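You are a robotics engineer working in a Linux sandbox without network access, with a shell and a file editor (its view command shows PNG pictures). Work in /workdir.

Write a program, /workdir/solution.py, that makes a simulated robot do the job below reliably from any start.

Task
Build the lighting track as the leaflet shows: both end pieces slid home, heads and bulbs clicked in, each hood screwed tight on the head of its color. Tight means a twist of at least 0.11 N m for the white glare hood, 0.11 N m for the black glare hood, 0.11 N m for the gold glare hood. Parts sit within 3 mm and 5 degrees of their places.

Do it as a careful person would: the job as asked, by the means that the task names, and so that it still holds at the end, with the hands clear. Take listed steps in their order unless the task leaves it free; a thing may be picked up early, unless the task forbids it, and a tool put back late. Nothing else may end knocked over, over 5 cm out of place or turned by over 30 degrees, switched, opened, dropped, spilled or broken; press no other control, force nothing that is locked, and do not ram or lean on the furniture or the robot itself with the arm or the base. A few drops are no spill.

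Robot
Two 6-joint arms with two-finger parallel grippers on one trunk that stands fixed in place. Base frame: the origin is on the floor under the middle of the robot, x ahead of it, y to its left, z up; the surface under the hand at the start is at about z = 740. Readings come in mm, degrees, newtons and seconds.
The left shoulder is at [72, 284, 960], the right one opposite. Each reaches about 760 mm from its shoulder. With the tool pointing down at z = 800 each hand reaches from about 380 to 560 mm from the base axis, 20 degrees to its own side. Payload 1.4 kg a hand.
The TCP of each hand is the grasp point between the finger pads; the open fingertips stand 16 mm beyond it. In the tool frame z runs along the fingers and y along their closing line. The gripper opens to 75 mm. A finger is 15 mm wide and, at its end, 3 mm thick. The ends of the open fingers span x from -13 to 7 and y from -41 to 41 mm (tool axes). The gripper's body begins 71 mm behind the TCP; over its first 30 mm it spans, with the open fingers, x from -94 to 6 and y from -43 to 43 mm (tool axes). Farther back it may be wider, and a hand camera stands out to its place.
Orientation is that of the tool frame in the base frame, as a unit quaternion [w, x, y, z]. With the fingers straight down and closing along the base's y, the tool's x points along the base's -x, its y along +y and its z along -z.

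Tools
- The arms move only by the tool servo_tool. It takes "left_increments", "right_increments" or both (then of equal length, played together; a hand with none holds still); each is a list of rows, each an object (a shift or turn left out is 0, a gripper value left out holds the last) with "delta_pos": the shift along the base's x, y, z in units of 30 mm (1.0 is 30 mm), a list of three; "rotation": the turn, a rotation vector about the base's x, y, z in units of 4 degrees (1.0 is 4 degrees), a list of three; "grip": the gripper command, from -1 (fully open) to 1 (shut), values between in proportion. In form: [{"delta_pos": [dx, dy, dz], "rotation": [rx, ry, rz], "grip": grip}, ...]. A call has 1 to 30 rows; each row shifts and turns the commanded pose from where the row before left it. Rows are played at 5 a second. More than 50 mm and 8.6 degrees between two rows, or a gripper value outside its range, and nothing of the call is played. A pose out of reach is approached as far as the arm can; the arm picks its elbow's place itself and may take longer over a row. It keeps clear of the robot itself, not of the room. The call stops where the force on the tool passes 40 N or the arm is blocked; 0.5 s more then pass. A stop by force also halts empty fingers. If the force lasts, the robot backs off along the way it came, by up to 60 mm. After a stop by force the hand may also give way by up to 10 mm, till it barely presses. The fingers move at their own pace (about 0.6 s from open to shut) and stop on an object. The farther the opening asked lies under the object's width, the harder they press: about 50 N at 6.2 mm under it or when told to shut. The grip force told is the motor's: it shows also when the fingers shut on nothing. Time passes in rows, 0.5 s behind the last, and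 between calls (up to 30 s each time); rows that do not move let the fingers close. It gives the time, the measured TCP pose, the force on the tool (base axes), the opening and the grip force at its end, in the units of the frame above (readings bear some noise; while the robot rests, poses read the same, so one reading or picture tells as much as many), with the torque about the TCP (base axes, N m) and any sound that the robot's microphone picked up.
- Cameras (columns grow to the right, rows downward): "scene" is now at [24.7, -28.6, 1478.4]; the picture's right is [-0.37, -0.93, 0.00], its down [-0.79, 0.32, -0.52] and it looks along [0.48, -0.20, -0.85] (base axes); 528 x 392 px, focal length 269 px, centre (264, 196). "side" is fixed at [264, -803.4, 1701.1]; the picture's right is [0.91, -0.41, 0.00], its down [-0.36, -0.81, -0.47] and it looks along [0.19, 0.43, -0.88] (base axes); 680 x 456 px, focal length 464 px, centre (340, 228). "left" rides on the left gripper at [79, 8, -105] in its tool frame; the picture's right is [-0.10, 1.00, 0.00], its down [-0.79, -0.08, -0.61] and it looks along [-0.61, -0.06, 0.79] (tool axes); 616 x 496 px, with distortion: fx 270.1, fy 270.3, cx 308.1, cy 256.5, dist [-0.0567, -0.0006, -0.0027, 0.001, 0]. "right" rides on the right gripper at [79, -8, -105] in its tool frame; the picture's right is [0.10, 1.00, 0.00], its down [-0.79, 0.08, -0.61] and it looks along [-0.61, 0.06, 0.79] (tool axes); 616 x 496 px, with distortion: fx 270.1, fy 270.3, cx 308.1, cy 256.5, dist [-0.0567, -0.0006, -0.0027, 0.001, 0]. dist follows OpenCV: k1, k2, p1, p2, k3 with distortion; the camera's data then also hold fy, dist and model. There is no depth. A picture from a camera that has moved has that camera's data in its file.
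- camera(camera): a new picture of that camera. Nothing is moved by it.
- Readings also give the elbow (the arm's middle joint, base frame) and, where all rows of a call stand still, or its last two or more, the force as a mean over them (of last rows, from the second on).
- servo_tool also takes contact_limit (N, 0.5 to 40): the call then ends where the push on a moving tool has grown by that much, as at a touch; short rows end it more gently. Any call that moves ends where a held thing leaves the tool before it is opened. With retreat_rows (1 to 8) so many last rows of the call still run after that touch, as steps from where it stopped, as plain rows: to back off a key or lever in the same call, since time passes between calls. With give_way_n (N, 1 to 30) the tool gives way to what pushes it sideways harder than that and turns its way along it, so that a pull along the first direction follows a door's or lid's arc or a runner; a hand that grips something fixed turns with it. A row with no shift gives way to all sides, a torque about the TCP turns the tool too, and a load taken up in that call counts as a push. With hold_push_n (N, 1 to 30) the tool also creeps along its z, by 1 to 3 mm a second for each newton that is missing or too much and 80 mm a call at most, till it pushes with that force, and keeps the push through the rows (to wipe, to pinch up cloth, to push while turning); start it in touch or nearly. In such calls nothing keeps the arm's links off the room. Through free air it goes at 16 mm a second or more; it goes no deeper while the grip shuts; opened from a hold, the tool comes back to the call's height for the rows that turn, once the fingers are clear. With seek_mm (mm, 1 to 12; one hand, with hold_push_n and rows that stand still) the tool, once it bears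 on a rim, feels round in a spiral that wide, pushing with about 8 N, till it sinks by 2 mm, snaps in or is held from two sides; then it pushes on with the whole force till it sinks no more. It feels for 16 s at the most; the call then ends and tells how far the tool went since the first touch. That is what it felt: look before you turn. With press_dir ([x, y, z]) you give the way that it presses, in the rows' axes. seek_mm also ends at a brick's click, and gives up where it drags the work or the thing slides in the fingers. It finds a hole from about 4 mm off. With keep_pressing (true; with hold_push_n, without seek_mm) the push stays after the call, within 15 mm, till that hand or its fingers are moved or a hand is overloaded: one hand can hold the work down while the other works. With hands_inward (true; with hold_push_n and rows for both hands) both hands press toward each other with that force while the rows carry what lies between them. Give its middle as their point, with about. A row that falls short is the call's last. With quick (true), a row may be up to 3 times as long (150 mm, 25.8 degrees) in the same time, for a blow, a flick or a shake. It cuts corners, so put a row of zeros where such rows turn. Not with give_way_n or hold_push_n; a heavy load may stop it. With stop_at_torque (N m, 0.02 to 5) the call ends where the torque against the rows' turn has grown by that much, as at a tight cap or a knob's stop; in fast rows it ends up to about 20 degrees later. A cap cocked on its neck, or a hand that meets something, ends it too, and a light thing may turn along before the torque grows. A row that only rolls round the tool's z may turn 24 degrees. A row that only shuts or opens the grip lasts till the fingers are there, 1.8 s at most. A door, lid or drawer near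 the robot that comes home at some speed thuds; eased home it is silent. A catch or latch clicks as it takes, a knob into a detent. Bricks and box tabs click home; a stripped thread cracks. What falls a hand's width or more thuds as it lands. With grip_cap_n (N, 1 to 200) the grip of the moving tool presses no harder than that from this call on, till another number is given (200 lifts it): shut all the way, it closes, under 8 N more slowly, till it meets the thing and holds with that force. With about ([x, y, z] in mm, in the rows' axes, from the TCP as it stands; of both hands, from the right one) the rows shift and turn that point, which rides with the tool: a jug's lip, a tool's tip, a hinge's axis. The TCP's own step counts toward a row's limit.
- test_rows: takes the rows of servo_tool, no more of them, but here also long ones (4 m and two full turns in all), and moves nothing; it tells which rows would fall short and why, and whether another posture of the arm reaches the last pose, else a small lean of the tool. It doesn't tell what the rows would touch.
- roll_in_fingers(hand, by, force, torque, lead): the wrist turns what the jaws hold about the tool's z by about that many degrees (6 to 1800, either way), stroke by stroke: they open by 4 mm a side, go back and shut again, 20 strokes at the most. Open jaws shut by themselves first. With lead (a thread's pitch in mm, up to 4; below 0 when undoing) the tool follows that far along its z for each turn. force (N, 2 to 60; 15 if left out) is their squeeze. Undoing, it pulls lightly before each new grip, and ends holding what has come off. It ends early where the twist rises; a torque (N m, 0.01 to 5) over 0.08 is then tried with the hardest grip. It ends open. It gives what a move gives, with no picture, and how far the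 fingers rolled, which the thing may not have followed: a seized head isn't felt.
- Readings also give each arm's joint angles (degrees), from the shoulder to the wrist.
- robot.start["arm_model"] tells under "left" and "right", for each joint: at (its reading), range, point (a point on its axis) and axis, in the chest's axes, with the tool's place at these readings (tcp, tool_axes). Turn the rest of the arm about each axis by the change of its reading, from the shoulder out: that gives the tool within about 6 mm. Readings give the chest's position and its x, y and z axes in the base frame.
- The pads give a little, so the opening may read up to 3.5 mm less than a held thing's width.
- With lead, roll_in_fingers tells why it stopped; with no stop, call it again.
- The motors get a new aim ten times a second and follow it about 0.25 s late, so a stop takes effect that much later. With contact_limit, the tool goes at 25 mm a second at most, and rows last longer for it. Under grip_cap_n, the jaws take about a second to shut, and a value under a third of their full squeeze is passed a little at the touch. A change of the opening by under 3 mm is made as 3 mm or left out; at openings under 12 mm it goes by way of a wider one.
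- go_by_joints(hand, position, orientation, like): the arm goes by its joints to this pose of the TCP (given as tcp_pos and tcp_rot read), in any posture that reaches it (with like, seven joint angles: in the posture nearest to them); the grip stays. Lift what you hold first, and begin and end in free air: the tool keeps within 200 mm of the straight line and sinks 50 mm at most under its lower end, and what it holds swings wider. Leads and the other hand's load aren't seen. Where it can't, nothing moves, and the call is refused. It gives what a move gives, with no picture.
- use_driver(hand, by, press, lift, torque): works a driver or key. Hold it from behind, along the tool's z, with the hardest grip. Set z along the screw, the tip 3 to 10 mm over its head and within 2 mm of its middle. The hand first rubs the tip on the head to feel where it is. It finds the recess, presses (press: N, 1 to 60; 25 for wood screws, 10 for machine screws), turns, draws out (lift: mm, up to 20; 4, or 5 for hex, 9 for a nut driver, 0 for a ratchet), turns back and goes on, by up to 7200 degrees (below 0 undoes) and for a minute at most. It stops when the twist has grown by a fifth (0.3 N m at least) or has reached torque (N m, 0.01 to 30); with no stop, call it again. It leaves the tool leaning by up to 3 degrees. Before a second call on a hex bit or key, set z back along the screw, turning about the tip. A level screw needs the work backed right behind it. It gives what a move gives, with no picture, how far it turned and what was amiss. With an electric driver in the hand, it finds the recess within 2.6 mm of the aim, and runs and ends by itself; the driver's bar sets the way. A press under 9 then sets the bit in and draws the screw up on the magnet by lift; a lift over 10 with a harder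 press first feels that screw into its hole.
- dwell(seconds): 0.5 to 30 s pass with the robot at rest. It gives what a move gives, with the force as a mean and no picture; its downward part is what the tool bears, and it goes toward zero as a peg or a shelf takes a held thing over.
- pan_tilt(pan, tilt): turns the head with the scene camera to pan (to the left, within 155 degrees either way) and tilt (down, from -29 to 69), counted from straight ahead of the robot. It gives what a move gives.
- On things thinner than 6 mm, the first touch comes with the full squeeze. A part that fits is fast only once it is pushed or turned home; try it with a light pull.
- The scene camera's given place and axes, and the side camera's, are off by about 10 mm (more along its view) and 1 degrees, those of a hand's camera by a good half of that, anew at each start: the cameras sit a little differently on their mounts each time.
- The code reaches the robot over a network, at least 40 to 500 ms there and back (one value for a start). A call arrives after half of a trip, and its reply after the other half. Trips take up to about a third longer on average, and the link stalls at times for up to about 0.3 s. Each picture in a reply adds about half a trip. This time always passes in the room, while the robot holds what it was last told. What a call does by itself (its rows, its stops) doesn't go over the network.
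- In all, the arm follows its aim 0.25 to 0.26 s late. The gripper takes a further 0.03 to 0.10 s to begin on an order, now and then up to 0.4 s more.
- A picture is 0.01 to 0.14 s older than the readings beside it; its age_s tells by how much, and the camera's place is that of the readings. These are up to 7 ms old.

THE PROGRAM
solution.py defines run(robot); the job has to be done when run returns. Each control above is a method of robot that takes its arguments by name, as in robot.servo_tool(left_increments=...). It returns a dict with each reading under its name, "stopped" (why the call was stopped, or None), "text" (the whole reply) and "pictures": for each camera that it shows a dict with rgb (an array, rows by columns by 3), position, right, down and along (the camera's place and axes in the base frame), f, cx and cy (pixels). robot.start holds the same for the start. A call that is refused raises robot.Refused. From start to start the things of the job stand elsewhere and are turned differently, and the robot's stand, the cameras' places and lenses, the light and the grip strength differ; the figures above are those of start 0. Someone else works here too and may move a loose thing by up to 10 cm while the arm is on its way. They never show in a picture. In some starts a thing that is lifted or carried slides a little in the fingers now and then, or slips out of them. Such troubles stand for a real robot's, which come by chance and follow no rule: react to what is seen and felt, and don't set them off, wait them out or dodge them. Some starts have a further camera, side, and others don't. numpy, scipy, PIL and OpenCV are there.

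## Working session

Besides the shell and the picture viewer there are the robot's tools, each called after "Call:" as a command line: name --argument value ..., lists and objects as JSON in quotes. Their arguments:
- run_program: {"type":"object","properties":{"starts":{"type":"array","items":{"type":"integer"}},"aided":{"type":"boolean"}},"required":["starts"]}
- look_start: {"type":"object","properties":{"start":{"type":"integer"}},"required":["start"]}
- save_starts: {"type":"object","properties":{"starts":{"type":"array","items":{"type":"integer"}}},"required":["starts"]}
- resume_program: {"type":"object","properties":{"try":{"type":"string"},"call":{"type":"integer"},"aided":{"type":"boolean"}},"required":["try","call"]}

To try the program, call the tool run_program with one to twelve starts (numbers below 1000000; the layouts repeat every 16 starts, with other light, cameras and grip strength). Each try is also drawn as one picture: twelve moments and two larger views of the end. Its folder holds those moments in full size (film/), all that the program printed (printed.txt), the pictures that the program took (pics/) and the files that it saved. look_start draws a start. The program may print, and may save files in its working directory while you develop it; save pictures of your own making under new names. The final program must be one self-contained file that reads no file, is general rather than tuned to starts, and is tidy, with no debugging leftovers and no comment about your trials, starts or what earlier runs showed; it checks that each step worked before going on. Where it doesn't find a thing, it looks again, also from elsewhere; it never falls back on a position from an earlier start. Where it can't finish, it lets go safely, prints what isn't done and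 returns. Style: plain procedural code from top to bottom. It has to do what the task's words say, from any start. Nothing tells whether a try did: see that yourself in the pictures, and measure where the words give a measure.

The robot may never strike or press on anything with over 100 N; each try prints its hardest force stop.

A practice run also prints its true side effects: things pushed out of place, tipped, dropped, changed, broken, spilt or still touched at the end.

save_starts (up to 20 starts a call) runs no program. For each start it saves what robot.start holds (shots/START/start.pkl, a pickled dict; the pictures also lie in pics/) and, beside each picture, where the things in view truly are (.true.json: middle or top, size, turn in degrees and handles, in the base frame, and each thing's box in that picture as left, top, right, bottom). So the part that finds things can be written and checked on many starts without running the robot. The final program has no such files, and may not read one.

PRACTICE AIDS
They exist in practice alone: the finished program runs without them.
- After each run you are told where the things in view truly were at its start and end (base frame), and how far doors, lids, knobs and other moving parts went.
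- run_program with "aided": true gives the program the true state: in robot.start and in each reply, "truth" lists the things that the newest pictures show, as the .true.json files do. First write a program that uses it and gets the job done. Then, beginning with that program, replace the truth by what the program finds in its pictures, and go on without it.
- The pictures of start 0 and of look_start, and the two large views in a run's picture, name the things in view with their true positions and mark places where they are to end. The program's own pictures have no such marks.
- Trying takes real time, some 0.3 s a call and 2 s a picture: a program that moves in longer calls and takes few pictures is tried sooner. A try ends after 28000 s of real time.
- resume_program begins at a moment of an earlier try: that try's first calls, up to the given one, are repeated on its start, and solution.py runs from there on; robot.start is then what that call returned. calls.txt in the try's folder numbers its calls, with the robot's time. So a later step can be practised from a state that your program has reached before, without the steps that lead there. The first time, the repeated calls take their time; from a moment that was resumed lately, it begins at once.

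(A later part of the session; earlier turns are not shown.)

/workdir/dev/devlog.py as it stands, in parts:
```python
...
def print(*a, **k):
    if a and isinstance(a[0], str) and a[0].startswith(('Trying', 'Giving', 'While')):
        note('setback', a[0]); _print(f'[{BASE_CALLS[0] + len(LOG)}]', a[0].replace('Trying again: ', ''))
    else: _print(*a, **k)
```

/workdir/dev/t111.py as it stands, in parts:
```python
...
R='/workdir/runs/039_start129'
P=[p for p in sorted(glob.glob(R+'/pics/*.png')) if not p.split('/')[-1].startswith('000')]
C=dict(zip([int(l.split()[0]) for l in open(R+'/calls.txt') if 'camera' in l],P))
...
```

View /workdir/runs/041_start134/film.png

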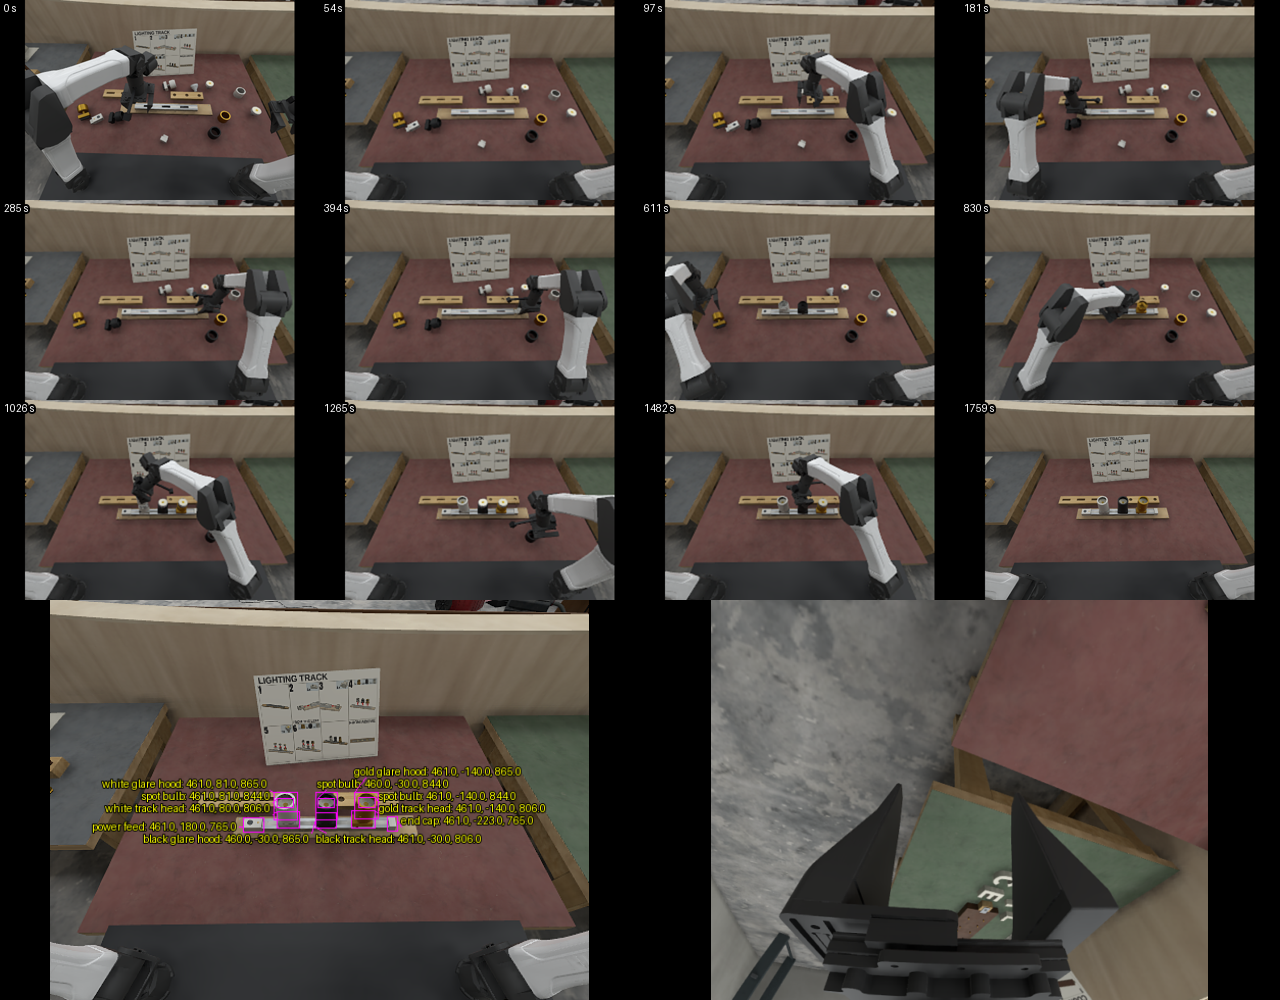

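```bash
cd /workdir; python - <<'E'
import cv2, numpy as np, glob, json, os
tiles=[]
for d in sorted(glob.glob('runs/041_start*')):
    im=cv2.imread(sorted(glob.glob(d+'/film/*.png'))[-1]); h,w=im.shape[:2]
    t=cv2.resize(im[int(h*.25):int(h*.8),int(w*.15):int(w*.85)],(420,245),interpolation=cv2.INTER_CUBIC)
    cv2.putText(t,d[-3:],(5,20),0,.7,(0,255,255),2); tiles.append(t)
tiles+=[0*tiles[0]]*2
cv2.imwrite('dev/ends.png',np.vstack([np.hstack(tiles[i:i+3]) for i in range(0,12,3)]))
def sheet(d,lo,hi,name,n=20):
    fs=sorted(glob.glob(d+'/pics/*.png'),key=lambda f:int(os.path.basename(f).split('_')[0]))
    fs=[f for f in fs if lo<=int(os.path.basename(f).split('_')[0])<=hi]
    print(name,len(fs),[os.path.basename(f)[:-4] for f in fs])
    fs=fs[:n]; T=[]
    for f in fs:
        t=cv2.resize(cv2.imread(f),(300,242),interpolation=cv2.INTER_AREA); cv2.putText(t,os.path.basename(f)[:-4],(4,16),0,.5,(0,255,255),1); T.append(t)
    T+=[0*T[0]]*(-len(T)%5)
    cv2.imwrite(name,np.vstack([np.hstack(T[i:i+5]) for i in range(0,len(T),5)]))
sheet('runs/041_start134',100,240,'dev/r134.png',25)
fs=sorted(glob.glob('runs/041_start136/pics/*.png'),key=lambda f:int(os.path.basename(f).split('_')[0])); print([os.path.basename(f)[:-4] for f in fs[-48:]])
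E
grep -n "#" solution.py | grep -i -E "start [0-9]|trial|try [0-9]|run [0-9]|debug|todo"; grep -n "^import\|^from\|open(\|truth" solution.py; head -20 solution.py
```

```text
dev/r134.png 23 ['100_left', '107_right', '109_right', '116_right', '120_right', '126_right', '153_right', '156_right', '159_right', '162_right', '170_right', '173_right', '179_right', '182_right', '185_right', '191_right', '193_right', '197_right', '199_right', '205_right', '209_right', '214_right', '238_right']
['437_left', '440_left', '442_left', '449_left', '451_left', '457_left', '462_left', '468_left', '472_left', '491_left', '495_right', '497_right', '502_right', '504_right', '508_right', '529_right', '533_right', '535_right', '539_right', '542_right', '546_right', '577_left', '579_left', '585_left', '701_left', '704_left', '706_left', '710_left', '712_left', '718_left', '724_left', '730_left', '745_left', '768_left', '770_left', '773_left', '775_left', '781_left', '903_left', '907_right', '909_right', '917_right', '919_right', '924_right', '942_right', '944_right', '948_right', '1061_right']
7:import cv2
8:import numpy as np
9:from scipy import fft
10:from scipy.optimize import least_squares
11:from scipy.spatial import ConvexHull
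12:from scipy.spatial.transform import Rotation
"""Builds the lighting track: both end pieces, three heads, three bulbs and three hoods.

Lengths are in mm and angles in degrees. Poses are 4x4 matrices, often stacked.
The work frame has the table top at z = TABLE and is tied to the track. Each arm is
calibrated against the track through its own camera before anything is touched.
"""
import cv2
import numpy as np
from scipy import fft
from scipy.optimize import least_squares
from scipy.spatial import ConvexHull
from scipy.spatial.transform import Rotation

TABLE = 740.0
HANDS = ('left', 'right')
SIDE = {'left': 1, 'right': -1}
COLOURS = ('white', 'black', 'gold')   # order of the heads from the left, as in the leaflet
STEPS = (['power feed', 'end cap'] + [f'{colour} head' for colour in COLOURS]
         + ['bulb 1', 'bulb 2', 'bulb 3'] + [f'{colour} hood' for colour in COLOURS])
RANDOM = np.random.default_rng(0)
```

View /workdir/dev/ends.png

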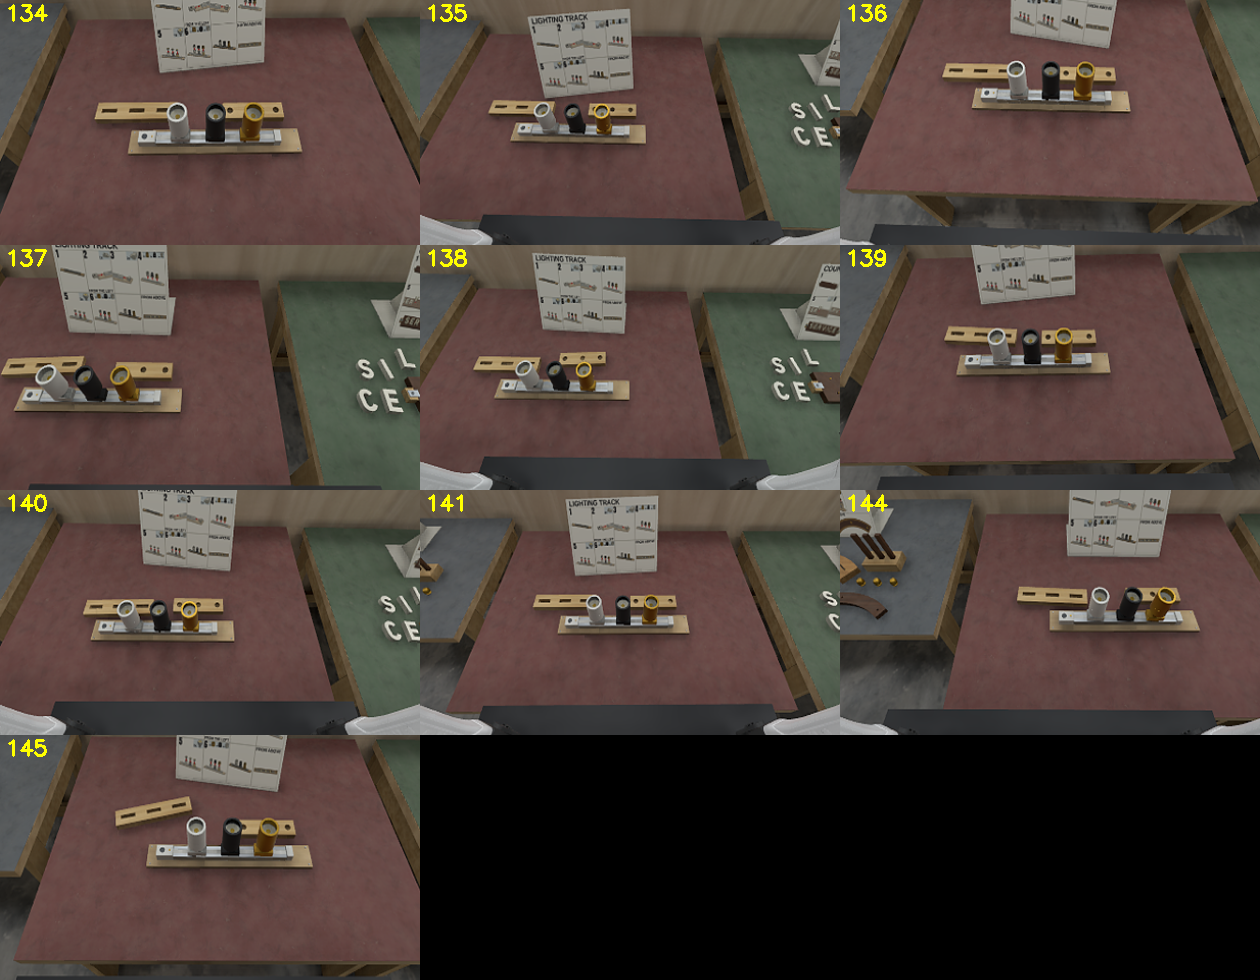

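View /workdir/dev/r134.png

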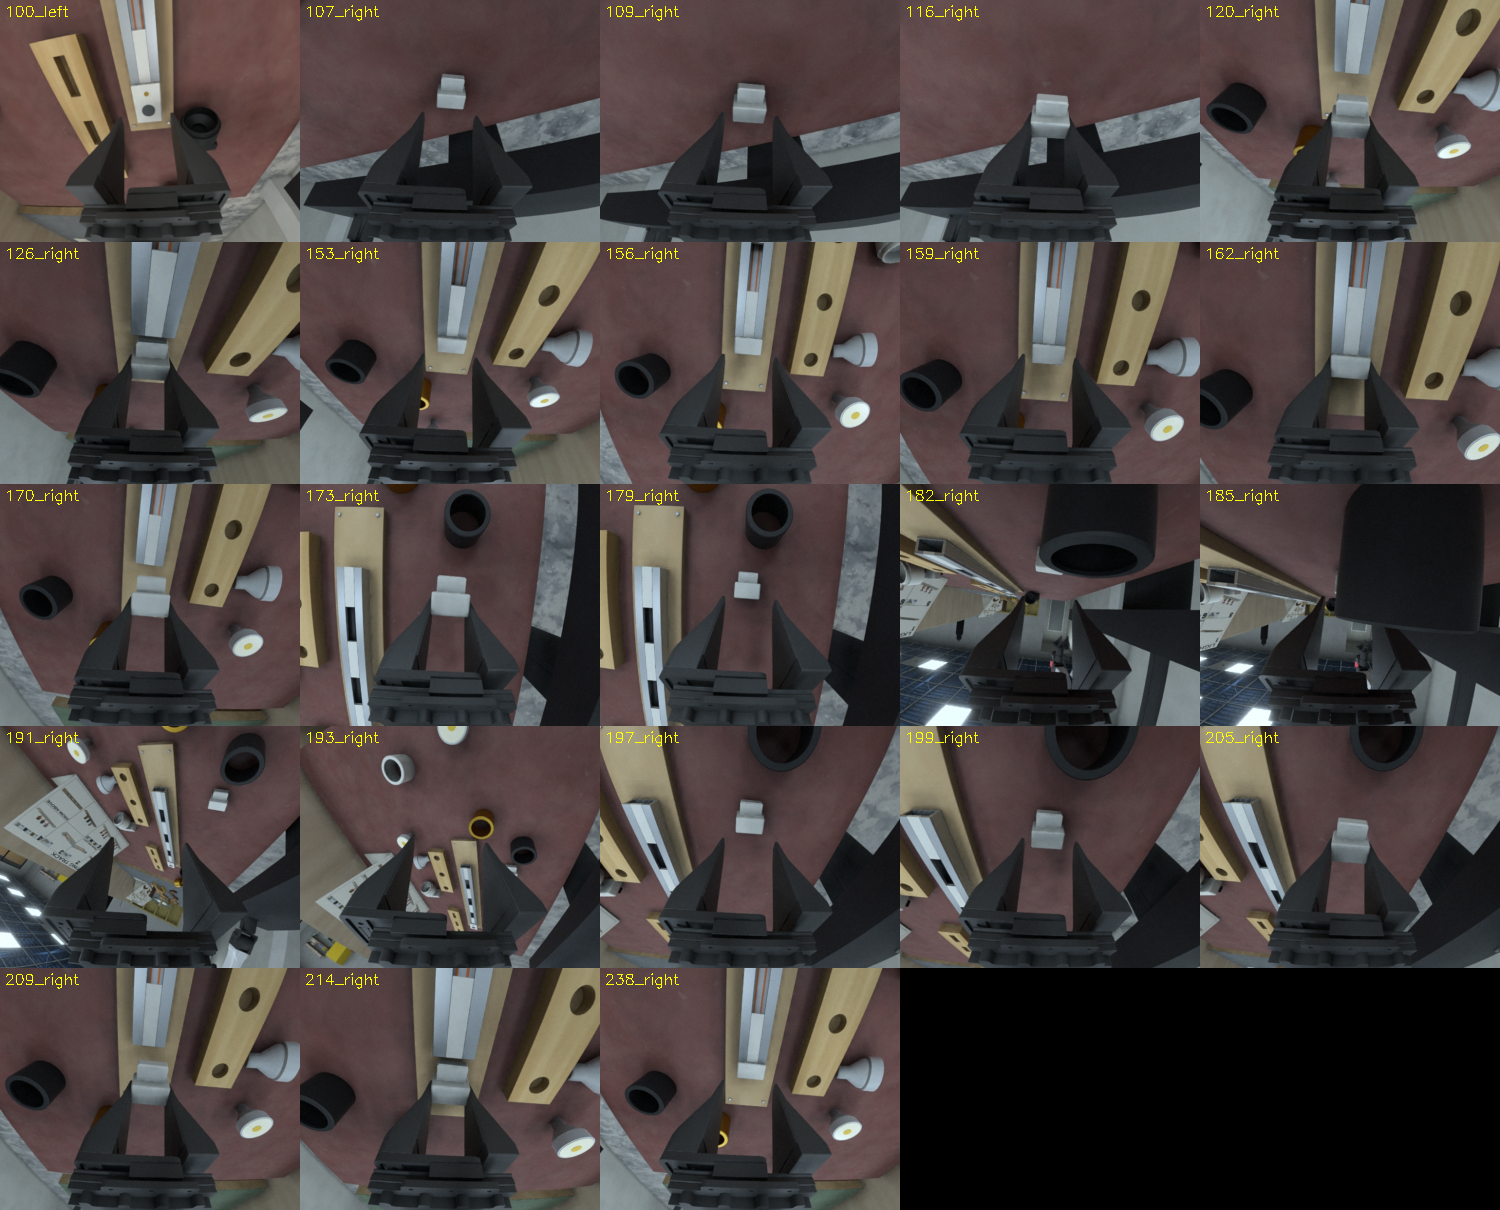

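```bash
cd /workdir; python - <<'E'
import cv2, numpy as np, glob, os
fs=sorted(glob.glob('runs/041_start136/pics/*.png'),key=lambda f:int(os.path.basename(f).split('_')[0]))
fs=[f for f in fs if 700<=int(os.path.basename(f).split('_')[0])<=905]; T=[]
for f in fs:
    t=cv2.resize(cv2.imread(f),(300,242),interpolation=cv2.INTER_AREA); cv2.putText(t,os.path.basename(f)[:-4],(4,16),0,.5,(0,255,255),1); T.append(t)
T+=[0*T[0]]*(-len(T)%5)
cv2.imwrite('dev/r136.png',np.vstack([np.hstack(T[i:i+5]) for i in range(0,len(T),5)]))
E
cmp solution.py runs/041_start136/solution.py && echo ok
```

```text
ok
```

View /workdir/dev/r136.png

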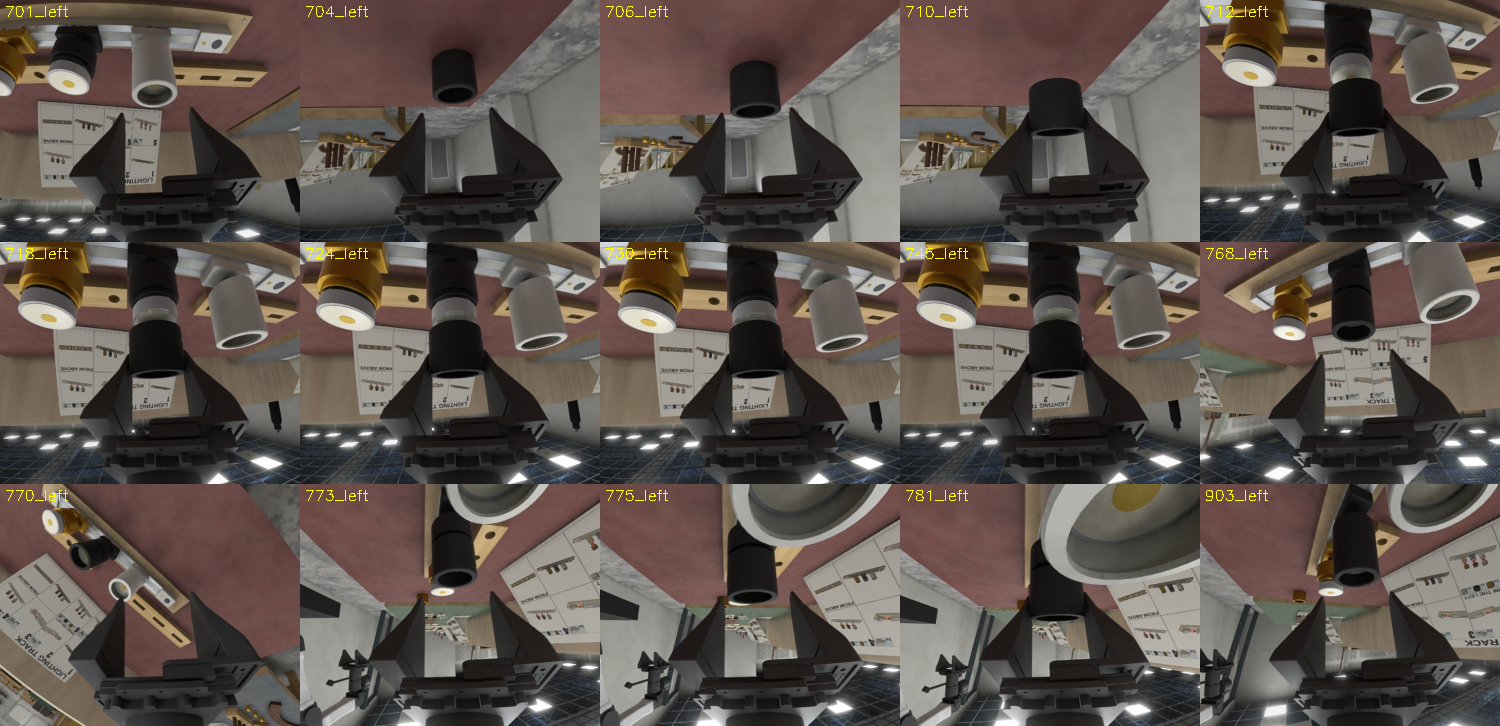

